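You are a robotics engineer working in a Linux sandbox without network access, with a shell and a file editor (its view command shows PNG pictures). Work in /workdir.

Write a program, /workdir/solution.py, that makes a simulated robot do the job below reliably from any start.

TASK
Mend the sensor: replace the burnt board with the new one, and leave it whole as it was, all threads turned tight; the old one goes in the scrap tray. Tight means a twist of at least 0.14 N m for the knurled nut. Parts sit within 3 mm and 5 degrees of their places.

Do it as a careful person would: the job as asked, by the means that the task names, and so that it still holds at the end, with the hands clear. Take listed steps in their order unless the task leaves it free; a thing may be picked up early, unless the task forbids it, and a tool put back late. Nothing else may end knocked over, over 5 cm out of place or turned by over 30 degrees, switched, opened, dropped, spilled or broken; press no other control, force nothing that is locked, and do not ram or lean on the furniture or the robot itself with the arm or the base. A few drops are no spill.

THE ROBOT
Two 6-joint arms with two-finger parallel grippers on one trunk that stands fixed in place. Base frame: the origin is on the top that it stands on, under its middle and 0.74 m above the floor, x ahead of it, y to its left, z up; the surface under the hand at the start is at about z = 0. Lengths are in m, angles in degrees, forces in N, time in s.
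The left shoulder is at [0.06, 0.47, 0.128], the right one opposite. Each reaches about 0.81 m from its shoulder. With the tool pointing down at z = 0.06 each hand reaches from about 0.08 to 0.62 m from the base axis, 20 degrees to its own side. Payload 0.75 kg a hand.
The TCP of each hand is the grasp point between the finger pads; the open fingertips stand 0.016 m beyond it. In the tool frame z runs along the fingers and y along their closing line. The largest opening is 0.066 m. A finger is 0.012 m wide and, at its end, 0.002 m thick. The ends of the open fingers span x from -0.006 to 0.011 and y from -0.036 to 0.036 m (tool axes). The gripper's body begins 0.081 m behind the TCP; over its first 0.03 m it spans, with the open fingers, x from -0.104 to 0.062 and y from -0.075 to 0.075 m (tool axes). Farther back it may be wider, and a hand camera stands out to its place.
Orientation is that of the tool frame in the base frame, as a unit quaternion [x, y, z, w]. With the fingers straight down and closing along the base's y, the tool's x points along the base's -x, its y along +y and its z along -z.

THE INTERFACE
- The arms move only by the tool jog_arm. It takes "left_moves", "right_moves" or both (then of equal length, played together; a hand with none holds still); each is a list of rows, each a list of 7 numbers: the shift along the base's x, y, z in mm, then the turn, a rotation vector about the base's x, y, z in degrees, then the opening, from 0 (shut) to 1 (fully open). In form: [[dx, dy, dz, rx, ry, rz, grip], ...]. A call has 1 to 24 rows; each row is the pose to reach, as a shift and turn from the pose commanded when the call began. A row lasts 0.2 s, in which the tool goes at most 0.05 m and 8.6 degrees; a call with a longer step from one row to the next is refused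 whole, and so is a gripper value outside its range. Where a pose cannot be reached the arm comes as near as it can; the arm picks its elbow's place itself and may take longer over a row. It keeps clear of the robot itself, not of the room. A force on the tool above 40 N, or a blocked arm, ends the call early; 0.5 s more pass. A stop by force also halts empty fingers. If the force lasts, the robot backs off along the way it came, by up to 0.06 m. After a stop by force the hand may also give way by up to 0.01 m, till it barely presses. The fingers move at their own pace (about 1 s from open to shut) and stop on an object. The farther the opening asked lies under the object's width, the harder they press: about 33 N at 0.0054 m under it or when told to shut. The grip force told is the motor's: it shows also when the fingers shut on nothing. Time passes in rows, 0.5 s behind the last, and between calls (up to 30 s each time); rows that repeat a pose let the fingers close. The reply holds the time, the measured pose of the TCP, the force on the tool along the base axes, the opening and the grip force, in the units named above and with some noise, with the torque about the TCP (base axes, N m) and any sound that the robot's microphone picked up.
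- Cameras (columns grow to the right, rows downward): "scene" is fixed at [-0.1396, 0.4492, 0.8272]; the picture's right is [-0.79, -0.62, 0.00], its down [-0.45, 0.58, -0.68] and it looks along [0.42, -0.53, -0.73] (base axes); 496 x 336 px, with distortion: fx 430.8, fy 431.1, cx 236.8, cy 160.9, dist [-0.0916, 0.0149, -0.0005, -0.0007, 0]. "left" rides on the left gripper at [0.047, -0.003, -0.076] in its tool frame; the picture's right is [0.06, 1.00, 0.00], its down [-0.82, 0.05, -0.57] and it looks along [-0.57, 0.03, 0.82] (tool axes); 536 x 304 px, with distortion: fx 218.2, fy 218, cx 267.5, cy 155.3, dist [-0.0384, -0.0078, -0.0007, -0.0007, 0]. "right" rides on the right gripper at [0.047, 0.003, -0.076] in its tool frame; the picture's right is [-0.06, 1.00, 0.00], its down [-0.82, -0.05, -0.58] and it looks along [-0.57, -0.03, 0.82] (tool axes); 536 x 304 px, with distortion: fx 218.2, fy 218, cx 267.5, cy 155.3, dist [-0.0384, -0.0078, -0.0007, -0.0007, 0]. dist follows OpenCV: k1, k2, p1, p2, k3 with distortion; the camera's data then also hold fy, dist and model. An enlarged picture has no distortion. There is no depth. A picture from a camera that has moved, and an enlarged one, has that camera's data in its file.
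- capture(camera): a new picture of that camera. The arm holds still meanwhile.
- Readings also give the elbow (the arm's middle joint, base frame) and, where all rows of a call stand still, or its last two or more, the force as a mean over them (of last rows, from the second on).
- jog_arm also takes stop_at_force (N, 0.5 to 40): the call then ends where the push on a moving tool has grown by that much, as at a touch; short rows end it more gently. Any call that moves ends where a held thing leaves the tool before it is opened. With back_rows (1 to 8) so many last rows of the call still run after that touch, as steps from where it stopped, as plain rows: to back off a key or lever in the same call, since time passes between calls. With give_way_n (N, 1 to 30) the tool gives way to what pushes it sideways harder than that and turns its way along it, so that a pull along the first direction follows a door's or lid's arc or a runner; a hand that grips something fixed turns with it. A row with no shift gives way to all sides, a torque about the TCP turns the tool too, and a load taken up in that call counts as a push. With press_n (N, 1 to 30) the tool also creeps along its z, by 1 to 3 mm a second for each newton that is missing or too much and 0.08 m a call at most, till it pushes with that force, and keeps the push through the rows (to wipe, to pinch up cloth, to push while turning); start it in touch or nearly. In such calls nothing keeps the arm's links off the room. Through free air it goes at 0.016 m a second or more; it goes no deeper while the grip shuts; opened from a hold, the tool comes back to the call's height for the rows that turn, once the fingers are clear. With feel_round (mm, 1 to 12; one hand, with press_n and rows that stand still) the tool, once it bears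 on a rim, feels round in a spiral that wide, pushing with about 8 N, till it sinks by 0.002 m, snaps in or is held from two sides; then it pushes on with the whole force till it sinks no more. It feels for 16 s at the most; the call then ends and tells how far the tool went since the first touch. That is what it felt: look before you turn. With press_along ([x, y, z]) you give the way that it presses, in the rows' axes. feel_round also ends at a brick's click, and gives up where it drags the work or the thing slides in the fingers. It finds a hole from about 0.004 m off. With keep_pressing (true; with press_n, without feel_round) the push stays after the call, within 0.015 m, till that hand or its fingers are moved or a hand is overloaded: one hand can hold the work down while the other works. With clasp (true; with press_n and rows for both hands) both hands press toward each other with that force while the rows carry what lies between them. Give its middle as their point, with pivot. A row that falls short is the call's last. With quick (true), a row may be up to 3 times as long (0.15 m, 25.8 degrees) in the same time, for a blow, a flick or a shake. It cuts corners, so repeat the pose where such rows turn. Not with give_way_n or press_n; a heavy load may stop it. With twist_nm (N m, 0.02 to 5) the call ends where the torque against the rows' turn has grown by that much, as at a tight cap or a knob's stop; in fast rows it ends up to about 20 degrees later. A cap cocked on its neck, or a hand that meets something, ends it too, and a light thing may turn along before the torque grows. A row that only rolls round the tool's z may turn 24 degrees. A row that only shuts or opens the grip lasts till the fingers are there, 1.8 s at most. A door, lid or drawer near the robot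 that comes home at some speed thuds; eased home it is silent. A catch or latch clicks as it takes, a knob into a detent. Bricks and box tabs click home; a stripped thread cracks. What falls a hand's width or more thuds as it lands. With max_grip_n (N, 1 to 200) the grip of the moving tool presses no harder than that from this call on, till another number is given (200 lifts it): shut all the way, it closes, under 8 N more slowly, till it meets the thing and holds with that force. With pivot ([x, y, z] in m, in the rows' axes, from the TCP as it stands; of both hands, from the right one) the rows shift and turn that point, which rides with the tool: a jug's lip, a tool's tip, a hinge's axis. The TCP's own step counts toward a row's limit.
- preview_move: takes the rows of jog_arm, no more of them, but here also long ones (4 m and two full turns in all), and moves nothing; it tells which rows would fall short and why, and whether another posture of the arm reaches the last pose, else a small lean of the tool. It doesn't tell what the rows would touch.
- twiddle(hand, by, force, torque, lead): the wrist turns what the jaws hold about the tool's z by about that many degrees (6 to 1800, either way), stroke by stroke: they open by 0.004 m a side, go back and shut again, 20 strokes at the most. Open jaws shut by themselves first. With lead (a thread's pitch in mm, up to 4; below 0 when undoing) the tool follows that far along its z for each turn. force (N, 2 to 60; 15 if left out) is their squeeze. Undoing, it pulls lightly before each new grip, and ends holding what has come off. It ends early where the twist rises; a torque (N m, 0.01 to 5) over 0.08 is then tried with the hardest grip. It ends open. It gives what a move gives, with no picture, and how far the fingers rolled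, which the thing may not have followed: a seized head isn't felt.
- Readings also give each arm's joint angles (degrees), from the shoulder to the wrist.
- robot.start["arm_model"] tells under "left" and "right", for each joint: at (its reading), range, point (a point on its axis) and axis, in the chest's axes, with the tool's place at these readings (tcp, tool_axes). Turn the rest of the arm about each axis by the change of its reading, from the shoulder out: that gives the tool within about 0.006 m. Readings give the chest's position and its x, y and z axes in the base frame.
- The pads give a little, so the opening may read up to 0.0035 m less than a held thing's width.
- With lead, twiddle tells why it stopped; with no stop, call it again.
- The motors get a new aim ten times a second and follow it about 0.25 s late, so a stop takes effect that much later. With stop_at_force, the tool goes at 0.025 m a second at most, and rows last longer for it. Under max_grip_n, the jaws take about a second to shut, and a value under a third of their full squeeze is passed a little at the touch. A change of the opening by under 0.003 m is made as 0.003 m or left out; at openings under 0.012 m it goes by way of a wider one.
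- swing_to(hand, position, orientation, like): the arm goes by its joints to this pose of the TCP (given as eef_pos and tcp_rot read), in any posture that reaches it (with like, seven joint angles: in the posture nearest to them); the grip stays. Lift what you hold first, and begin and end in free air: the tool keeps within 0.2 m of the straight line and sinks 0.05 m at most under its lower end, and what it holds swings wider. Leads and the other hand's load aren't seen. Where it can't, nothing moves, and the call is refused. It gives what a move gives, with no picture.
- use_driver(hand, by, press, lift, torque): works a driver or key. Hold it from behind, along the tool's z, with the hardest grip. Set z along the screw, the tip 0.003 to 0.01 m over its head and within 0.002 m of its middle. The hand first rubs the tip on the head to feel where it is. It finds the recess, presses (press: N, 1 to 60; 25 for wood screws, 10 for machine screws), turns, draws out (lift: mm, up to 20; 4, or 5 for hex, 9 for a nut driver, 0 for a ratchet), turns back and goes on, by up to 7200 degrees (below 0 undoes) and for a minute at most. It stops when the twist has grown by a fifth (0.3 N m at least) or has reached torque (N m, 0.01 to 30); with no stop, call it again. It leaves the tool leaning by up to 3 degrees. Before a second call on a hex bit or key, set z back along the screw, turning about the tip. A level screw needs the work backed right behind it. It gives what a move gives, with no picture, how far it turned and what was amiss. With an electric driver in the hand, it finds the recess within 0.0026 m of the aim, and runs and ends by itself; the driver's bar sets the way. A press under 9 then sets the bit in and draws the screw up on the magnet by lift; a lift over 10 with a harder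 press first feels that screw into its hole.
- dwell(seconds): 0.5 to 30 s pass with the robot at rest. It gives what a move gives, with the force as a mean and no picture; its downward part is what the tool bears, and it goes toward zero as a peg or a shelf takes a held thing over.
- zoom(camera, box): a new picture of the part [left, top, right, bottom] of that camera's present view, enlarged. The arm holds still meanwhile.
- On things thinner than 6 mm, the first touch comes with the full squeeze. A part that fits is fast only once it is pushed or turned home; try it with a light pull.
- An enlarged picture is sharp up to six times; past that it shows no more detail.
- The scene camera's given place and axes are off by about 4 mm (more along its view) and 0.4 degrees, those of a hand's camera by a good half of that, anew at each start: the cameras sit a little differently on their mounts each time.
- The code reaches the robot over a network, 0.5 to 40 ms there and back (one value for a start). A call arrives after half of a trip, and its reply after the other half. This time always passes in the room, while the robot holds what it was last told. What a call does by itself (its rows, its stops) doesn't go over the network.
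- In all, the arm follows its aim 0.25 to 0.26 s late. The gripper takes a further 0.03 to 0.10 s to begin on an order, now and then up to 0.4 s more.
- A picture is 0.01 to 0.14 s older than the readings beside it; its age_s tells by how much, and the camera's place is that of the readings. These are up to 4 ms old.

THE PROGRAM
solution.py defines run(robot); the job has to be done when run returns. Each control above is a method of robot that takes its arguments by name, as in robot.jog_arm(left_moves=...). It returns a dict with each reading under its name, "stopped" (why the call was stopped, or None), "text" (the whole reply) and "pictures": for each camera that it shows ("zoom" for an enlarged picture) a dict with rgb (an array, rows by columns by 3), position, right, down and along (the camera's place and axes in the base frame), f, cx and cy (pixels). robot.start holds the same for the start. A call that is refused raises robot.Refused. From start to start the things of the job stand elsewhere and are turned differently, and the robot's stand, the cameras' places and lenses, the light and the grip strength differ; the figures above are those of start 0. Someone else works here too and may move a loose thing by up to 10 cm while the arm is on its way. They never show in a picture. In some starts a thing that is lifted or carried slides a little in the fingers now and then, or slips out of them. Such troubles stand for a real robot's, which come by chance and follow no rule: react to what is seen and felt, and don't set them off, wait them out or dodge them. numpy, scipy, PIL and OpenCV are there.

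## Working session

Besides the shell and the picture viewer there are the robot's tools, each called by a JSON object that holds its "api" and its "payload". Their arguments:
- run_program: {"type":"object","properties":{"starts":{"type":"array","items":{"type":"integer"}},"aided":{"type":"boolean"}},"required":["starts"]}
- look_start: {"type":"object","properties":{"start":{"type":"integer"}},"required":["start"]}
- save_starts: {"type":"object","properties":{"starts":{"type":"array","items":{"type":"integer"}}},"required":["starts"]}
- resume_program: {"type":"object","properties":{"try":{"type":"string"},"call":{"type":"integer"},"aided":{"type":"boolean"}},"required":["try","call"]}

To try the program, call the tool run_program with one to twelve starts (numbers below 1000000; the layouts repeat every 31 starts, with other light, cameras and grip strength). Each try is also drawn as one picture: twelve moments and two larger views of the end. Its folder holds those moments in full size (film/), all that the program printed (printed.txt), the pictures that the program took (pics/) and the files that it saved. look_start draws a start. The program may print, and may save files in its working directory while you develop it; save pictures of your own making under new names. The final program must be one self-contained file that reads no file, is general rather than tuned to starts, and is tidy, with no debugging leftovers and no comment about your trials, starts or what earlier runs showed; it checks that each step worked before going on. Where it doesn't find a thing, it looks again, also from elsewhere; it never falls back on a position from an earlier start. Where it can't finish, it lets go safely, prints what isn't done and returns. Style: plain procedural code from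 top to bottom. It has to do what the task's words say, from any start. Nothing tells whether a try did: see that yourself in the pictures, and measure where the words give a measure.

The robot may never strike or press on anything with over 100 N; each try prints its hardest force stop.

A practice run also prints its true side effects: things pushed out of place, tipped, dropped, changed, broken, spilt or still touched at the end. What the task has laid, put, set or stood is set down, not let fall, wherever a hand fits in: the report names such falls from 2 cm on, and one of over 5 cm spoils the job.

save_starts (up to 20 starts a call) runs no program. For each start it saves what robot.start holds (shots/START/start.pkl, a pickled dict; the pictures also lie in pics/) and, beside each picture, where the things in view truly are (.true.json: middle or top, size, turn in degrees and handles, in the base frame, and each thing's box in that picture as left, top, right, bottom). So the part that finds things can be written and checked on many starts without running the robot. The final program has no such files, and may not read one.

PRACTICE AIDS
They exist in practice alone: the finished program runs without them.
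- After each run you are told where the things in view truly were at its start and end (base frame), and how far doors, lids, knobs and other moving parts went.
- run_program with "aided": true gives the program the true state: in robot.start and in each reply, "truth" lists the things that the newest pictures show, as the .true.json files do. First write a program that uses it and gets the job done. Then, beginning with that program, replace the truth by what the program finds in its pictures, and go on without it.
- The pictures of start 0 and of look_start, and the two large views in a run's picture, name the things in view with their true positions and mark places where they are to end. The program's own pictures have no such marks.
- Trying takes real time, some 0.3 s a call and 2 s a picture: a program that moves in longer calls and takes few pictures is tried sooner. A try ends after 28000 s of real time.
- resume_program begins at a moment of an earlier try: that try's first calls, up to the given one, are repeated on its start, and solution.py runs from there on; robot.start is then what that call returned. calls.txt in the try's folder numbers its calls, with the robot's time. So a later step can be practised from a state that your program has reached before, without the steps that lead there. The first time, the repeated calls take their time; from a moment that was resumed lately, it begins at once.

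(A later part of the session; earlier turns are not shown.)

```bash
cd /workdir && cat src/10_geometry.py src/20_arm.py src/30_vision.py
```

```text
import cv2
import numpy as np
from numpy.linalg import inv, norm
from scipy import ndimage
from scipy.optimize import least_squares
from scipy.spatial.transform import Rotation


class Trouble(Exception):
    """A step that could not be brought about."""


class Slip(Trouble):
    """The held thing has left the fingers."""


# ---------------------------------------------------------------- poses

def pose(shift=(0, 0, 0), turn=(0, 0, 0)):
    T = np.eye(4)
    T[:3, :3] = Rotation.from_rotvec(np.array(turn, float), degrees=True).as_matrix()
    T[:3, 3] = shift
    return T


def frame(axes, metres):
    """The pose with these three axes and this origin."""
    u, _, v = np.linalg.svd(np.array(axes, float).T)
    T = pose(np.array(metres) * 1000)
    T[:3, :3] = u @ v
    return T


def flat(x, y, z=0, yaw=0):
    return pose((x, y, z), (0, 0, yaw))


def turn_of(T):
    return Rotation.from_matrix(T[:3, :3]).as_rotvec(degrees=True)


def yaw_of(T):
    return np.degrees(np.arctan2(T[1, 0], T[0, 0]))


def tilt_of(T):
    return np.degrees(np.arccos(np.clip(T[2, 2], -1, 1)))


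def levelled(T, z=None):
    return flat(T[0, 3], T[1, 3], T[2, 3] if z is None else z, yaw_of(T))


def raised(T, dz):
    return pose((0, 0, dz)) @ T


def gap(A, B):
    """Shift and turn that lead from pose A to pose B, in the common axes."""
    return np.r_[B[:3, 3] - A[:3, 3], turn_of(B @ inv(A))]


def apply(T, points):
    return np.asarray(points, float) @ T[:3, :3].T + T[:3, 3]


def wrap(angle, period=360):
    return (angle + period / 2) % period - period / 2


def box_distance(x, y, a, b, r=0):
    """Signed distance from a rectangle with half sides a and b and corner radius r."""
    u, v = abs(x) - a + r, abs(y) - b + r
    return np.hypot(np.maximum(u, 0), np.maximum(v, 0)) + np.minimum(np.maximum(u, v), 0) - r


# ---------------------------------------------------------------- the arms

JOINTS = [0, 1, 3, 4, 5, 6]
SHOULDER = np.array([0, 1, 0, 0, 0, 0])
FRICTION = np.array([0.11, 0.65, 0.41, 0.16, 0.18, 0.17])  # how far a moving joint trails its order
YIELD = 0.0126  # degrees by which shoulder and elbow give, for each newton and each mm a degree of lever
OPENING = 66.0
TIP = 16.0  # from the TCP to the fingertips
DOWN = pose(turn=(180, 0, 0))


def new_arm(robot, side):
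    start = robot.start
    model = start["arm_model"][side]
    chest = frame(start["chest axes"], start["chest position"])
    axes = np.array(model["axis"])[JOINTS] @ chest[:3, :3].T
    arm = dict(robot=robot, side=side, at=np.array(model["at"])[JOINTS],
               limits=np.array(model["range"])[JOINTS], axes=axes / norm(axes, axis=1)[:, None],
               points=apply(chest, np.array(model["point"])[JOINTS] * 1000),
               home=chest @ frame(model["tool_axes"], model["tcp"]), lens=start["pictures"][side],
               offset=np.zeros(6), opening=OPENING, views=[], held=None, table=None, resting=False, aligned=False)
    read(arm, start)
    T = forward(arm, arm["q"])[0]
    arm["mount"] = inv(T) @ given_camera(arm["lens"])
    arm["order"] = solve(arm, flat(*T[:3, 3], 90 * round(yaw_of(T) / 90)) @ DOWN, arm["q"])
    arm["sag"] = arm["mean sag"] = arm["order"] - arm["q"]
    return arm


def forward(arm, q):
    """Tool pose and Jacobian at joint angles q."""
    T, points, axes = np.eye(4), [], []
    for point, axis, angle in zip(arm["points"], arm["axes"], np.radians(q - arm["at"])):
        points.append(T[:3, :3] @ point + T[:3, 3])
        axes.append(T[:3, :3] @ axis)
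        step = np.eye(4)
        step[:3, :3] = cv2.Rodrigues(axis * angle)[0]
        step[:3, 3] = point - step[:3, :3] @ point
        T = T @ step
    T = T @ arm["home"]
    return T, np.vstack([np.radians(np.cross(axes, T[:3, 3] - np.array(points))).T, np.array(axes).T])


def solve(arm, goal, q):
    for _ in range(25):
        T, J = forward(arm, q)
        miss = gap(T, goal)
        if norm(miss) < 0.005:
            return q
        step = np.linalg.solve(J.T @ J + 1e-4 * np.eye(6), J.T @ miss)
        q = q + step * min(1, 15 / abs(step).max())
    return None


def joints_for(arm, goal):
    """The joint readings at which the tool truly has this pose; None if it is out of reach."""
    q = arm["at"].copy()
    out = goal[:2, 3] - arm["points"][0, :2]
    was = arm["home"][:2, 3] - arm["points"][0, :2]
    swing = wrap(np.degrees(np.arctan2(out[1], out[0]) - np.arctan2(was[1], was[0])))
    q[0] += swing * np.sign(arm["axes"][0, 2])
    q[5] += wrap(yaw_of(goal) - yaw_of(arm["home"]) - swing) * np.sign(arm["axes"][5, 2])
    q = solve(arm, goal, q)
    if q is None:
        return None
    q = q - arm["offset"]
    q[5] = wrap(q[5])
    return q if np.all((q > arm["limits"][:, 0] + 3) & (q < arm["limits"][:, 1] - 3)) else None


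def read(arm, reply):
    """Takes over a reply's readings; joint angles and TCP pose together are finer than either."""
    side = arm["side"]
    q = np.array(reply[side + "_joint angles"])[JOINTS]
    T, J = forward(arm, q)
    told = frame(Rotation.from_quat(reply[side + "_tcp_rot"]).as_matrix().T, reply[side + "_eef_pos"])
    arm["q"] = q + np.linalg.solve(J.T @ J + 4 * np.eye(6), J.T @ gap(T, told))
    arm["width"] = reply[side + "_grip_width"] * 1000
    arm["force"] = np.array(reply[side + "_wrist_force"])
    arm["reply"] = reply


def tool(arm):
    return forward(arm, arm["q"] + arm["offset"])[0]


def camera(arm):
    return tool(arm) @ arm["mount"]


def slack(arm):
    """How far the order to each joint leads it; within FRICTION, the joint stays where it is."""
    return arm["order"] - arm["sag"] - arm["q"]


def play(arm, orders, opening=None, **options):
    """Gives the joints these orders in turn, as rows of jog_arm. Returns why it was stopped, if so."""
    opening = arm["opening"] = arm["opening"] if opening is None else opening
    path, last = [], arm["order"]
    for order in orders:
        change = gap(forward(arm, last)[0], forward(arm, order)[0])
        rolling = not np.any((order - last)[:5])
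        count = int(abs(order - last)[5] / 23.5 if rolling else max(norm(change[:3]) / 45, norm(change[3:]) / 8)) + 1
        path += [last + (order - last) * (k + 1) / count for k in range(count)]
        last = order
    for first in range(0, len(path), 24):
        begin = forward(arm, arm["order"])[0]
        rows = [[*gap(begin, forward(arm, order)[0]).tolist(), opening / OPENING] for order in path[first:first + 24]]
        read(arm, arm["robot"].jog_arm(**{arm["side"] + "_moves": rows}, **options))
        stopped, held = arm["reply"]["stopped"], arm["held"]
        arm["order"] = arm["q"] + arm["mean sag"] if stopped else path[first + len(rows) - 1]
        if held and arm["width"] < held["width"] - 5:
            arm["held"] = None
            raise Slip("the %s slipped from the fingers" % held["name"])
        if stopped:
            return stopped
    return None


def learn_sag(arm, before):
    """After a move through free air, each joint that moved trails its order by its friction."""
    moved = arm["q"] - before
    lead = np.where(abs(moved) > 0.4, np.sign(moved) * FRICTION, np.clip(slack(arm), -1.5 * FRICTION, 1.5 * FRICTION))
    arm["sag"] = np.where((np.arange(6) < 3) | (abs(moved) > 1) | (abs(slack(arm)) > 0.5),
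                          arm["order"] - arm["q"] - lead, arm["sag"])
    arm["mean sag"] = 0.9 * arm["mean sag"] + 0.1 * arm["sag"]


def go(arm, goal, step=35.0, opening=None, free=True, **options):
    """Takes the tool along a straight line to the goal, by so many mm a row, leading each joint by its friction."""
    begin, end = arm["q"], joints_for(arm, goal)
    if end is None:
        raise Trouble("a place is out of the %s arm's reach" % arm["side"])
    origin = tool(arm)
    way = goal[:3, 3] - origin[:3, 3]
    swing = max(norm(turn_of(goal @ inv(origin))), abs(end - begin)[5] - abs(end - begin)[0])
    count = int(1.15 * max(norm(way) / step, swing / min(6.5, step / 3))) + 1
    path = [begin]
    for share in np.arange(1, count + 1) / count:
        share -= 0.15 * np.sin(2 * np.pi * share) / (2 * np.pi)
        q = begin + share * (end - begin) + arm["offset"]
        T = forward(arm, q)[0]
        T[:3, 3] = origin[:3, 3] + share * way
        straight = solve(arm, T, q)
        path.append((q if straight is None else straight) - arm["offset"])
    lead, orders = np.clip(slack(arm), -FRICTION, FRICTION), []
    for k in range(count):
        lead = np.where(abs(path[k + 1] - path[k]) > 0.03 / count, np.sign(path[k + 1] - path[k]) * FRICTION, lead)
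        orders += [q + arm["sag"] + lead for q in (path[k:k + 2] if k == 0 and step < 20 else path[k + 1:k + 2])]
    stopped = play(arm, orders, opening, **options)
    if free and not stopped:
        learn_sag(arm, path[max(0, count - 3)] if count > 3 else begin)
    return stopped


def settle(arm, goal, within=0.5, height=1.0, lean=0.8, tries=12, free=True):
    """Creeps to the goal, leaving the finest part to the wrist. Tells whether it got there."""
    scale = np.array([within, within, height, lean, lean, within])
    for attempt in range(tries + 1):
        T, J = forward(arm, arm["q"] + arm["offset"])
        miss = gap(T, goal) / scale
        there = max(norm(miss[:2]), abs(miss[2]), norm(miss[3:5]), abs(miss[5])) < 1
        if there or attempt == tries:
            return there
        J = J / scale[:, None]
        used = np.ones(6, bool)
        for _ in range(2):
            move = np.linalg.solve((J * used).T @ (J * used) + np.diag([8, 8, 8, 1, 1, 1]), (J * used).T @ miss)
            used = abs(move) > 0.05
        way, before = np.where(abs(move) > 0.03, np.sign(move), 0), arm["q"]
        stopped = play(arm, [arm["order"] + move + way * np.maximum(0.8 * FRICTION - way * slack(arm), 0)])
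        if free and not stopped:
            learn_sag(arm, before)


def swung_up(arm, goal, height):
    """The pose at this height over the goal from which the shoulder alone brings the tool there."""
    q = solve(arm, goal, arm["q"] + arm["offset"])
    if q is None:
        raise Trouble("a place is out of the %s arm's reach" % arm["side"])
    return forward(arm, q + SHOULDER * height / forward(arm, q)[1][2, 1])[0]


def swing_down(arm, level):
    """Lowers the tool by the shoulder alone: its way then doesn't depend on when the other joints break loose."""
    sink = -forward(arm, arm["q"])[1][2, 1]
    begin = arm["order"] + SHOULDER * (np.sign(sink) * FRICTION - slack(arm))
    for _ in range(2):
        depth = tool(arm)[2, 3] - level
        if depth > 2:
            play(arm, [begin + SHOULDER * share * depth / sink for share in np.linspace(0, 1, 5)])
            begin = arm["order"]


def relax(arm):
    """Takes the strain off the joints, so that they don't creep."""
    play(arm, [arm["q"] + arm["sag"]])


def bear_down(arm, force):
    """Has shoulder and elbow press the tool down with about this force beyond their friction."""
    lever = -forward(arm, arm["q"])[1][2] * (0, 1, 1, 0, 0, 0)
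    play(arm, [arm["q"] + arm["sag"] + np.sign(lever) * FRICTION + YIELD * force * lever])


def set_fingers(arm, opening, **options):
    play(arm, [arm["order"]] * 2, opening, **options)


def wrist(arm, q=None):
    """The wrist's roll; above zero is anticlockwise seen from above."""
    return (arm["q"] if q is None else q)[5] * np.sign(arm["axes"][5, 2])


def with_wrist(arm, goal, angle):
    """The goal, turned about the tool's axis so that the wrist has this roll."""
    reachable = [(turn, q) for turn in (0, 90) for q in [joints_for(arm, goal @ flat(0, 0, 0, turn))] if q is not None]
    if not reachable:
        raise Trouble("a place is out of the %s arm's reach" % arm["side"])
    return goal @ flat(0, 0, 0, reachable[0][0] + wrist(arm, reachable[0][1]) - angle)


def roll(arm, angle, opening, step=23.0, **options):
    """Sets the fingers, then rolls the wrist alone by this angle."""
    count = int(abs(angle) / step) + 1
    change = np.array([0, 0, 0, 0, 0, angle * np.sign(arm["axes"][5, 2])])
    return play(arm, [arm["order"] + change * k / count for k in range(count + 1)], opening, **options)
# ---------------------------------------------------------------- pictures

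def given_camera(picture):
    return frame([picture["right"], picture["down"], picture["along"]], picture["position"])


def project(picture, points):
    """Pixels of points given in the camera's frame."""
    depth = np.maximum(points[..., 2], 1e-3)
    x, y = np.clip(points[..., 0] / depth, -1.6, 1.6), np.clip(points[..., 1] / depth, -1.2, 1.2)
    if picture.get("dist") is not None:
        k1, k2, p1, p2, k3 = picture["dist"]
        r = np.minimum(x * x + y * y, 2.8)
        s = 1 + r * (k1 + r * (k2 + r * k3))
        x, y = x * s + 2 * p1 * x * y + p2 * (r + 2 * x * x), y * s + p1 * (r + 2 * y * y) + 2 * p2 * x * y
    return np.stack([picture["cx"] + picture["f"] * x, picture["cy"] + picture.get("fy", picture["f"]) * y], -1)


def inside(picture, pixels, margin=0):
    rows, columns = picture["rgb"].shape[:2]
    u, v = pixels[..., 0], pixels[..., 1]
    return (u >= margin) & (u <= columns - 1 - margin) & (v >= margin) & (v <= rows - 1 - margin)


def sample(image, pixels):
    pixels = pixels.astype(np.float32)
    return cv2.remap(image, pixels[..., 0], pixels[..., 1], cv2.INTER_LINEAR, borderMode=cv2.BORDER_REPLICATE)


def take(arm, points=None):
    """A picture by the hand's camera, enlarged about these points of the room if there are any."""
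    robot, side = arm["robot"], arm["side"]
    if points is None:
        picture = dict(robot.capture(camera=side)["pictures"][side])
    else:
        whole = arm["lens"]
        rows, columns = whole["rgb"].shape[:2]
        pixels = project(whole, apply(inv(camera(arm)), points))
        low, high = pixels.min(0) - 8, pixels.max(0) + 8
        half = np.clip(max((high - low) / (columns, rows)), 1 / 6, 1) * np.array([columns, rows]) / 2
        middle = np.clip((low + high) / 2, half, (columns, rows) - half)
        box = [int(round(value)) for value in (*(middle - half), *(middle + half))]
        picture = dict(robot.zoom(camera=side, box=box)["pictures"]["zoom"])
    picture.update(pose=camera(arm), q=arm["q"], mount=arm["mount"], width=arm["width"], held=arm["held"],
                   table=arm["table"])
    return picture


def behind_hand(picture, points):
    """Which points (camera frame) are hidden by the fingers or by what they hold."""
    if "mount" not in picture:
        return np.zeros(points.shape[:-1], bool)
    eye, points = picture["mount"][:3, 3], apply(picture["mount"], points)
    hidden = np.zeros(points.shape[:-1], bool)
    for back in np.r_[0:12:1.5, 12:62:3]:
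        share = (TIP - back - eye[2]) / np.maximum(points[..., 2] - eye[2], 1e-3)
        x, y = (eye[k] + share * (points[..., k] - eye[k]) for k in (0, 1))
        out = abs(y) - picture["width"] / 2
        hidden |= ((share < 1) & (x < 9.8 + 0.21 * back) & (x > -2.8 - 0.13 * back) & (out > -0.7)
                   & (out < (2.5 + 0.47 * back if back < 32 else 80)))
    return hidden


def outline(a, b, r, step):
    """Points and outward normals round a rounded rectangle."""
    points, normals = [], []
    for k, corner in enumerate(((1, 1), (-1, 1), (-1, -1), (1, -1))):
        out = np.round([np.cos(k * np.pi / 2), np.sin(k * np.pi / 2)])
        across, along = (a, b - r) if k % 2 == 0 else (b, a - r)
        count = int(2 * along / step)
        for i in range(count):
            points.append(out * across + np.array([-out[1], out[0]]) * along * ((2 * i + 1) / count - 1))
            normals.append(out)
        count = int(round(r * np.pi / 2 / step))
        for i in range(count):
            angle = (k + (i + 0.5) / count) * np.pi / 2
            normals.append(np.array([np.cos(angle), np.sin(angle)]))
            points.append(np.multiply(corner, (a - r, b - r)) + r * normals[-1])
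    return np.array(points), np.array(normals)


def prism(a, b, r, low, high, x=0.0, holes=(), fillet=0.0, rims=(1, 0), solid=True):
    """An upright rounded block with holes (a, b, r, x); rims names its top (1) and bottom (0) edges."""
    loops = [(a - fillet, b - fillet, max(r - fillet, 0), 0, 1)] + [(*hole, -1) for hole in holes]
    points, normals, tops = [np.zeros((0, 3))], [np.zeros((0, 3))], [np.zeros(0, bool)]
    for la, lb, lr, lx, sign in loops:
        p, n = outline(la, lb, lr, min(1.6, la / 3.5))
        for top in rims:
            points.append(np.c_[p + (x + lx, 0), np.full(len(p), high - fillet if top else low + fillet)])
            normals.append(np.c_[sign * n, np.zeros(len(p))])
            tops.append(np.full(len(p), bool(top)))
    return dict(a=a, b=b, r=r, low=low, high=high, x=x, holes=holes, fillet=fillet, solid=solid,
                upright=a == b == r and len(rims) > 0,
                points=np.vstack(points), normals=np.vstack(normals), tops=np.concatenate(tops))


def lifted(shape, dz, dx=0.0):
    return [dict(s, low=s["low"] + dz, high=s["high"] + dz, x=s["x"] + dx, points=s["points"] + (dx, 0, dz))
            for s in shape]


def behind(shape, points, eye):
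    """Which points are hidden from the eye by the shape."""
    hidden, ray = np.zeros(len(points), bool), eye - points
    rise = np.where(abs(ray[:, 2]) < 1e-6, 1e-6, ray[:, 2])
    for s in (s for s in shape if s["solid"]):
        skin = 0.1 + 0.4 * s["fillet"]
        enter = np.clip((s["low"] + skin - points[:, 2]) / rise, 0, 1)
        leave = np.clip((s["high"] - skin - points[:, 2]) / rise, 0, 1)
        share = enter[:, None] + (leave - enter)[:, None] * np.linspace(0, 1, max(3, int(s["high"] - s["low"]) // 2))
        x, y = points[:, :1] + share * ray[:, :1] - s["x"], points[:, 1:2] + share * ray[:, 1:2]
        within = box_distance(x, y, s["a"], s["b"], s["r"]) < -skin
        for a, b, r, hx in s["holes"]:
            within &= box_distance(x - hx, y, a, b, r) > skin
        hidden |= within.any(1) & (leave != enter)
    return hidden


def edges(picture, T, shape):
    """Points and tangents of the edges that the picture shows of a shape at T (camera frame)."""
    eye = inv(T)[:3, 3]
    points, tangents = [], []
    for s in shape:
        p, n = s["points"], s["normals"]
        along = np.cross((0, 0, 1.0), n)
        facing = ((eye - p) * n).sum(1) > 0
        if s["fillet"]:
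            out = np.cross(along, eye - p)
            p = p + s["fillet"] * out / norm(out, axis=1)[:, None] * np.sign((out * n).sum(1))[:, None]
        keep = facing != s["tops"] if s["fillet"] else facing | s["tops"]
        points.append(p[keep])
        tangents.append(along[keep])
        away = eye[:2] - (s["x"], 0)
        if s["upright"] and norm(away) > 3 * s["r"]:
            z = np.arange(s["low"] + 1, s["high"] - 0.5, 1.6)
            for angle in np.arctan2(away[1], away[0]) + np.array([1, -1]) * np.arccos(s["r"] / norm(away)):
                points.append(np.c_[np.tile((s["x"] + s["r"] * np.cos(angle), s["r"] * np.sin(angle)), (len(z), 1)), z])
                tangents.append(np.tile((0, 0, 1.0), (len(z), 1)))
    points, tangents = np.vstack(points), np.vstack(tangents)
    seen = apply(T, points)
    keep = inside(picture, project(picture, seen), 3) & ~behind(shape, points, eye) & ~behind_hand(picture, seen)
    held = picture.get("held")
    if held and not picture.get("of_held"):
        to_held = inv(held["grasp"]) @ picture["mount"]
        keep &= ~behind(held["cover"], apply(to_held, seen), to_held[:3, 3])
    return points[keep], tangents[keep]


def edge_maps(rgb, blur):
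    """For twelve directions, how surely an edge of that direction runs through or near each pixel."""
    image = cv2.GaussianBlur(100 * np.log(rgb.astype(np.float32) + 25), (0, 0), 1.0)
    gx, gy = cv2.Sobel(image, cv2.CV_32F, 1, 0) / 8, cv2.Sobel(image, cv2.CV_32F, 0, 1) / 8
    xx, xy, yy = (gx * gx).sum(2), (gx * gy).sum(2), (gy * gy).sum(2)
    grain = max(0.4, float(np.sqrt(np.median(xx + yy))))
    disc = cv2.getStructuringElement(cv2.MORPH_ELLIPSE, (2 * int(blur / 2) + 1,) * 2)
    maps = []
    for angle in np.arange(12) * np.pi / 12:
        c, s = float(np.cos(angle)), float(np.sin(angle))
        power = np.maximum(c * c * xx + 2 * c * s * xy + s * s * yy, 0)
        sure = (power / (xx + yy + 1e-6)) ** 6 * np.clip((np.sqrt(power) / grain - 1.5) / 4, 0, 1)
        maps.append(cv2.GaussianBlur(cv2.dilate(sure, disc), (0, 0), blur / 2) if blur > 1 else sure)
    return np.array(maps)


def support(picture, poses, points, tangents, blur=1):
    """For each pose (camera frame), the share of the edge points that the picture bears out."""
    cache = picture.setdefault("maps", {})
    if blur not in cache:
        cache[blur] = edge_maps(picture["rgb"], blur)
    maps, turns = cache[blur], poses[:, :3, :3].transpose(0, 2, 1).astype(np.float32)
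    seen = points.astype(np.float32) @ turns + poses[:, None, :3, 3].astype(np.float32)
    pixels = project(picture, seen)
    way = project(picture, seen + 0.5 * tangents.astype(np.float32) @ turns) - pixels
    direction = np.round(np.arctan2(-way[..., 0], way[..., 1]) * 12 / np.pi).astype(int) % 12
    u = np.round(pixels[..., 0]).astype(int).clip(0, maps.shape[2] - 1)
    v = np.round(pixels[..., 1]).astype(int).clip(0, maps.shape[1] - 1)
    return np.where(inside(picture, pixels), maps[direction, v, u], 0.15).mean(1)


def varied(T, changes, middle):
    """T with each of the changes (shift, turn) made in its own axes, about the point middle."""
    steps = np.tile(np.eye(4), (len(changes), 1, 1))
    steps[:, :3, :3] = Rotation.from_rotvec(changes[:, 3:], degrees=True).as_matrix()
    steps[:, :3, 3] = changes[:, :3] + middle - steps[:, :3, :3] @ middle
    return T @ steps


def search(picture, T, edges_at, spread, middle, count=900):
    """The best of many poses round T, sought from coarse to fine."""
    random = np.random.default_rng(0)
    changes = random.normal(size=(count, 6)) * spread
    changes[0] = 0
    reach = picture["f"] * (max(spread[:3]) + 0.5 * max(spread[3:])) / norm(apply(T, middle))
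    best = T
    for blur in [b for b in (10, 6, 4) if b < 0.9 * reach] + [2, 1]:
        points, tangents = edges_at(best)
        if len(points) < 12:
            break
        thin = slice(None, None, max(1, len(points) // 160))
        for _ in range(2):
            scores = support(picture, varied(T, changes, middle), points[thin], tangents[thin], blur)
            elite = changes[np.argsort(-scores)[:count // 30]]
            best = varied(T, elite[:1], middle)[0]
            scatter = 0.3 * np.cov(elite.T) + np.diag((0.03 * spread) ** 2)
            changes = elite[random.integers(len(elite), size=count)]
            changes = changes + random.multivariate_normal(np.zeros(6), scatter, count)
            changes[0] = elite[0]
    return best


def refine(picture, T, edges_at, expected, spread, middle):
    """Moves T till its edges lie on the picture's. Also returns the information that they give."""
    image, steps = picture["rgb"].astype(np.float32), np.arange(-4.5, 4.6, 0.5)
    information = np.zeros((6, 6))
    for _ in range(2):
        points, tangents = edges_at(T)
        if len(points) < 12:
            break
        pixels = project(picture, apply(T, points))
        way = project(picture, apply(T, points + 0.1 * tangents)) - pixels
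        way /= norm(way, axis=1)[:, None] + 1e-9
        across = np.c_[way[:, 1], -way[:, 0]]
        line = pixels[:, None] + steps[None, :, None] * across[:, None]
        profile = sum(sample(image, line + k * way[:, None]) for k in (-1.5, -0.5, 0.5, 1.5)) / 4
        slope = 2 * norm(ndimage.gaussian_filter1d(profile, 1.3, axis=1, order=1), axis=2)
        left, peak, right = slope[:, 2:-4], slope[:, 3:-3], slope[:, 4:-2]
        place = steps[3:-3] + 0.25 * np.clip((left - right) / np.minimum(left - 2 * peak + right, -1e-6), -1, 1)
        worth = (((peak >= left) & (peak > right)) * np.clip((peak - 2.5) / 12, 0, 1)
                 * np.sqrt(peak / (peak.max(1, keepdims=True) + 1e-6)))
        for width in (1.5, 1.1, 0.8, 0.6, 0.6):
            tried = varied(T, np.vstack([np.zeros(6), 0.01 * np.eye(6)]), middle)
            shifts = np.array([((project(picture, apply(U, points)) - pixels) * across).sum(1) for U in tried])
            J, misses = (shifts[1:] - shifts[0]).T / 0.01, place - shifts[0][:, None]
            weights = worth / (1 + (misses / width) ** 2) ** 2
            pick = np.arange(len(points)), weights.argmax(1)
            information = J.T @ (J * weights[pick][:, None])
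            pull = gap(pose(middle), inv(T) @ expected @ pose(middle)) / spread ** 2
            change = np.linalg.solve(information + np.diag(spread ** -2.0), J.T @ (weights[pick] * misses[pick]) + pull)
            T = varied(T, change[None], middle)[0]
    return T, information


def match(picture, guess, shape, spread, edges_at=None):
    """Fits a shape near its guessed pose in the room: its pose, and how well the picture bears it out."""
    edges_at = edges_at or (lambda T: edges(picture, T, shape))
    middle = np.array([0, 0, max(s["high"] for s in shape) * 0.8 if shape else 0])
    expected, spread = inv(picture["pose"]) @ guess, np.array(spread, float)
    T, information = refine(picture, search(picture, expected, edges_at, spread, middle), edges_at,
                            expected, spread, middle)
    points, tangents = edges_at(T)
    score = support(picture, T[None], points, tangents)[0] if len(points) >= 12 else 0.0
    return dict(pose=picture["pose"] @ T, score=float(score), seen=T, information=information, middle=middle,
                points=len(points))


# ---------------------------------------------------------------- the arm's own errors

def finger_edges(width):
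    """The outline of both fingertips as the hand's camera sees it, in the tool's frame."""
    points, tangents = [], []
    for sign in (1, -1):
        for begin, end in (((8.0, 0, TIP), (-1.0, 0, TIP)), ((-1.6, 0, TIP - 1), (-3.8, 0, TIP - 18)),
                           ((8.8, 1.7, TIP - 1.5), (12.2, 9.3, TIP - 18))):
            begin, end = (np.multiply(np.add(p, (0, width / 2, 0)), (1, sign, 1)) for p in (begin, end))
            points.append(np.linspace(begin, end, 20))
            tangents.append(np.tile((end - begin) / norm(end - begin), (20, 1)))
    return np.vstack(points), np.vstack(tangents)


def find_mount(arm):
    """Corrects the camera's place on the hand by where it sees the open fingertips."""
    tips = [(x, y, z) for x in (-10, 10) for y in (-45, 45) for z in (TIP, -5)]
    picture = take(arm, apply(tool(arm), tips))
    found = match(picture, tool(arm), [], (2.5, 2.5, 2.5, 0.1, 0.1, 0.1), lambda T: finger_edges(arm["width"]))
    if found["score"] > 0.6:
        arm["mount"] = inv(found["seen"])
    return found["score"] > 0.6


def calibrate(arm, picture, found):
    """Adds a view of the thing, which stands level on the table, and fits the joints' offsets to all views."""
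    doubt = inv(found["information"] + 1e-4 * np.eye(6)) + np.diag(np.array([0.25, 0.25, 0.4, 0.15, 0.15, 0.1]) ** 2)
    views = arm["views"]
    views.append(dict(q=picture["q"], seen=found["seen"] @ pose(found["middle"]), weight=np.linalg.cholesky(inv(doubt)).T))

    def places(x):
        mount = arm["mount"] @ pose(turn=x[6:9])
        return [forward(arm, view["q"] + x[:6])[0] @ mount @ view["seen"] for view in views]

    def misfit(x):
        terms = [x[:6] / 3.0, x[6:9] / 0.15,
                 (forward(arm, views[0]["q"] + x[:6])[0] - forward(arm, views[0]["q"])[0])[:3, 3] / 6.0]
        for view, place in zip(views, places(x)):
            terms.append(view["weight"] @ gap(np.eye(4), inv(place) @ flat(x[9], x[10], found["middle"][2], x[11])))
        return np.concatenate(terms)

    begin = np.r_[arm["offset"], np.zeros(3)]
    latest = places(begin)[-1]
    best = least_squares(misfit, np.r_[begin, latest[:2, 3], yaw_of(latest)], loss="soft_l1", f_scale=1.5, max_nfev=25,
                         x_scale="jac", ftol=1e-4)
    arm["offset"] = best.x[:6]
    return forward(arm, picture["q"] + arm["offset"])[0] @ arm["mount"] @ found["seen"]
```

```bash
cd /workdir && cat src/40_parts.py
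```

```text
# ---------------------------------------------------------------- the things of the job

STUD_X, STUD_TOP, BASE_TOP, NUT_SEAT, NUT_LOOSE, TRAY_FLOOR = 38.0, 82.0, 20.0, 67.0, 73.0, 4.0
HOLES = [(3.55, 3.55, 3.55, STUD_X), (3.55, 3.55, 3.55, -STUD_X)]


def kind(shape, colour, patches, **more):
    """colour: hue, its tolerance, and the ranges of saturation and brightness against the table, at the patches.
    A glossy thing has a second such colour, its glare."""
    x, y, z = patches
    return dict(shape=shape, colour=colour, half=(shape[0]["a"], shape[0]["b"]), top=shape[0]["high"],
                patches=np.array([(i * u, j * y, z) for u in x for i in (1, -1) for j in (1, -1)], float), **more)


def plate(half, corner, thick, seat, depth, colour, opening=(), extra=(), **more):
    """A part of the stack; depth is how far above its underside the fingertips take it."""
    return kind([prism(48, half, corner, 0, thick, holes=HOLES + list(opening)), *extra], colour,
                ((29, 42), 16, thick), seat=seat, x=0, depth=depth, **more)


NUT = kind([prism(9.9, 9.9, 9.9, 2, 13, holes=[(3.2, 3.2, 3.2, 0)])], (175, 180, 0, 0.3, -1.4, 1), ((4.5,), 4.5, 13),
           seat=NUT_LOOSE, depth=5, crisp=0.75)
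KINDS = {
    "base": kind([prism(62, 42, 2, 4.5, BASE_TOP, fillet=2)], (175, 50, 0.05, 0.35, -1.5, -0.1), ((25, 55), 35, BASE_TOP)),
    "burnt board": plate(25, 1, 9, 20, 2.5, (315, 35, 0.15, 0.7, -1.5, 0.3), glare=(260, 55, 0.05, 0.2, -0.8, 0.35)),
    "new board": plate(25, 1, 9, 20, 2.5, (233, 25, 0.22, 0.9, -1.5, 0.4)),
    "lamp frame": plate(22, 1, 14, 29, 5, (180, 180, 0, 0.2, -0.35, 1), [(22, 15, 0, 0)]),
    "window": plate(25, 1, 8, 43, 2, (188, 45, 0.07, 0.36, -0.5, 0.8)),
    "gel carrier": plate(22, 1, 8, 51, 2.5, (0, 25, 0.3, 1.5, -1.2, 0.6), extra=[prism(20, 13.5, 3, 8, 19, fillet=2, rims=())]),
    "bezel": plate(25, 4, 8, 59, 2, (185, 20, 0.4, 1.5, -1.8, 0.6), [(22, 15.2, 0, 0)]),
    "near nut": dict(NUT, x=STUD_X),
    "far nut": dict(NUT, x=-STUD_X),
    "scrap tray": kind([prism(75, 50, 8, 0, 25, holes=[(72, 47, 5, 0)], rims=(1,))], (30, 18, 0.35, 1.2, -1.6, 0.4),
                       ((25, 60), 36, 12)),
}
COVER = ["lamp frame", "window", "gel carrier", "bezel"]
NUTS = ["near nut", "far nut"]
PARTS = ["burnt board", "new board"] + COVER + NUTS


def sensor_kind(on):
    """The base with these parts and nuts on it, each at its height."""
    shape, face = list(KINDS["base"]["shape"]), KINDS["base"]
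    stack = sorted((name for name in on if name not in NUTS), key=on.get)
    for name in stack:
        face = KINDS[name]
        blocks = lifted(face["shape"], face["seat"])
        if name != stack[-1]:
            blocks = [prism(s["a"], s["b"], s["r"], s["low"], s["high"], fillet=s["fillet"], rims=()) for s in blocks]
        shape += blocks
    for name in NUTS:
        x = KINDS[name]["x"]
        if name in on:
            shape += lifted(NUT["shape"], on[name], x)
        else:
            shape.append(prism(2.9, 2.9, 2.9, BASE_TOP, STUD_TOP - 1, x, rims=(1,)))
    seat = face.get("seat", 0)
    return dict(face, shape=shape, patches=face["patches"] + (0, 0, seat), top=face["top"] + seat, box=(62, 42, STUD_TOP))


def box_of(thing):
    return thing.get("box", (*thing["half"], thing["top"]))


def corners(T, thing, margin):
    a, b, top = box_of(thing)
    a, b = max(a + margin, 38), max(b + margin, 38)
    return apply(T, [(i * a, j * b, z) for i in (1, -1) for j in (1, -1) for z in (0, top)])


# ---------------------------------------------------------------- finding them in a picture

GRID = np.stack([*np.meshgrid(np.arange(0, 500, 5.0), np.arange(-480, 485, 5.0)), np.zeros((193, 100))], -1)
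ASKEW = [(18, 0, 0), (42, 0, 0), (66, 0, 0), (12, 25, 0), (12, -25, 0), (25, 42, 0), (25, -42, 0), (10, 0, 12),
         (10, 0, -12), (28, 0, 32), (28, 0, -32), (65, 0, 20), (65, 0, -20)]  # height, lean sideways and lengthways


def table_in(picture):
    """Where the cells of GRID lie in the picture, and which of them it shows."""
    seen = apply(inv(picture["pose"]), GRID)
    pixels = project(picture, seen)
    return pixels, inside(picture, pixels, 2) & (seen[..., 2] > 0) & (norm(seen, axis=-1) < 600) & ~behind_hand(picture, seen)


def overview(arm):
    """A whole picture; the table's colour in it becomes the measure for all other colours."""
    picture = take(arm)
    pixels, shown = table_in(picture)
    shown &= (GRID[..., 0] > 60) & (GRID[..., 0] < 400)
    if shown.sum() > 300:
        picture["table"] = arm["table"] = np.median(sample(picture["rgb"], pixels)[shown], 0)
    return picture


def colours(picture):
    """Hue, saturation and brightness of each pixel, against the table's colour."""
    if "colours" not in picture:
        change = np.log((cv2.blur(picture["rgb"], (3, 3)) + 8.0) / (picture["table"] + 8.0))
        u, v = change @ (1, 0, -1) / np.sqrt(2), change @ (1, -2, 1) / np.sqrt(6)
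        picture["colours"] = np.dstack([np.degrees(np.arctan2(v, u)), np.hypot(u, v), change.mean(2)]).astype(np.float32)
    return picture["colours"]


def likeness(picture, poses, thing):
    """For each pose (camera frame), the share of the thing's patches that have its colour."""
    h, s, b = colours(picture).transpose(2, 0, 1)
    fits = np.zeros(h.shape, bool)
    for hue, tolerance, pale, rich, dark, bright in (thing[key] for key in ("colour", "glare") if key in thing):
        fits |= (abs(wrap(h - hue)) <= tolerance) & (s >= pale) & (s <= rich) & (b >= dark) & (b <= bright)
    pixels = project(picture, thing["patches"] @ poses[:, :3, :3].transpose(0, 2, 1) + poses[:, None, :3, 3])
    u, v = np.round(pixels).astype(int).clip(0, (fits.shape[1] - 1, fits.shape[0] - 1)).transpose(2, 0, 1)
    return np.where(inside(picture, pixels), fits[v, u], 0.3).mean(1)


def fit(picture, guess, thing, spread):
    """Fits the thing's edges near the guess. A knurled rim is never crisp, and the score allows for that."""
    spread = np.array(spread, float) * (1, 1, 1, 1, 1, 0.02 if thing["half"][0] == thing["half"][1] else 1)
    found = match(picture, guess, thing["shape"], spread)
    found["score"] /= thing.get("crisp", 1)
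    return found


def stood(found, point=None):
    """The pose that was found, made level about this point of the thing."""
    point = pose(found["middle"] if point is None else point)
    return levelled(found["pose"] @ point) @ inv(point)


def candidates(picture, thing, fell_at=None, possible=lambda P: True):
    """Where in a whole picture the thing may be: (score, pose), the best first.
    It is taken to stand on the table or, if it fell, to lie near that place in one of the ways of ASKEW."""
    a, b = thing["half"]
    rim, normals = outline(a, b, a if a == b else 0, a / 4)
    points, tangents = np.c_[rim, np.full(len(rim), thing["top"])], np.c_[-normals[:, 1], normals[:, 0], 0 * rim[:, 0]]
    seen = apply(inv(picture["pose"]), GRID + (0, 0, thing["top"]))
    shown = inside(picture, project(picture, seen)) & (seen[..., 2] > 0) & (norm(seen, axis=-1) < 560)
    ways, spread, count = [(0, 0, 0)], (4, 4, 5, 2.5, 2.5, 5), 4
    if fell_at is not None:
        shown &= norm(GRID[..., :2] - fell_at[:2, 3], axis=-1) < 170
        ways, spread, count = (ASKEW[:3], (4, 4, 8, 1, 1, 5), 6) if a == b else (ASKEW, (4, 4, 8, 6, 6, 5), 10)
    trials = []
    for height, *lean in ways:
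        for yaw in range(0, 1 if a == b else 180, 10):
            places = np.tile(flat(0, 0, height, yaw) @ pose(turn=(*lean, 0)), (shown.sum(), 1, 1))
            places[:, :2, 3] = GRID[shown][:, :2]
            poses = inv(picture["pose"]) @ places
            alike = likeness(picture, poses, thing)
            keep = np.flatnonzero(alike > 0.45)
            scores = support(picture, poses[keep], points, tangents, 4) * alike[keep]
            trials += [(scores[k], places[keep[k]]) for k in np.argsort(-scores)[:40] if scores[k] > 0.25]
    tried, results = [], []
    for score, place in sorted(trials, key=lambda trial: -trial[0]):
        if len(tried) < count and all(norm(place[:3, 2:] @ (120, 1) - other) > b for other in tried) and possible(place):
            tried.append(place[:3, 2:] @ (120, 1))
            found = fit(picture, place, thing, spread)
            alike = min(1, likeness(picture, found["seen"][None], thing)[0] / 0.6)
            whole = len(edges(dict(picture, width=200), found["seen"], thing["shape"])[0]) + 1
            merit = found["score"] * alike * np.sqrt(found["points"] / whole) * (0.6 + 0.4 * score)
            results.append((merit, levelled(found["pose"], 0) if fell_at is None else found["pose"]))
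    return sorted(((merit, P) for merit, P in results if merit > 0.3 and possible(P)), key=lambda result: -result[0])


def chart(job, picture):
    """Enters the bare table that a whole picture shows into the map, and what it sees there from straight above."""
    pixels, shown = table_in(picture)
    image = cv2.GaussianBlur(np.log(picture["rgb"].astype(np.float32) + 8), (0, 0), 1.2)
    uneven = cv2.morphologyEx(image, cv2.MORPH_GRADIENT, np.ones((3, 3))).max(2)
    _, saturation, brightness = sample(colours(picture), pixels).transpose(2, 0, 1)
    bare = shown & (saturation < 0.07) & (brightness > -0.7) & (sample(uneven, pixels) < 0.07)
    steep = norm(GRID[..., :2] - picture["pose"][:2, 3], axis=-1) < 0.9 * picture["pose"][2, 3]
    tips = project(picture, apply(inv(picture["mount"]), (10, 0, TIP)))
    job["bare"] = np.where(shown & steep & (pixels[..., 1] < tips[1] - 8), bare, job["bare"] | bare)
```

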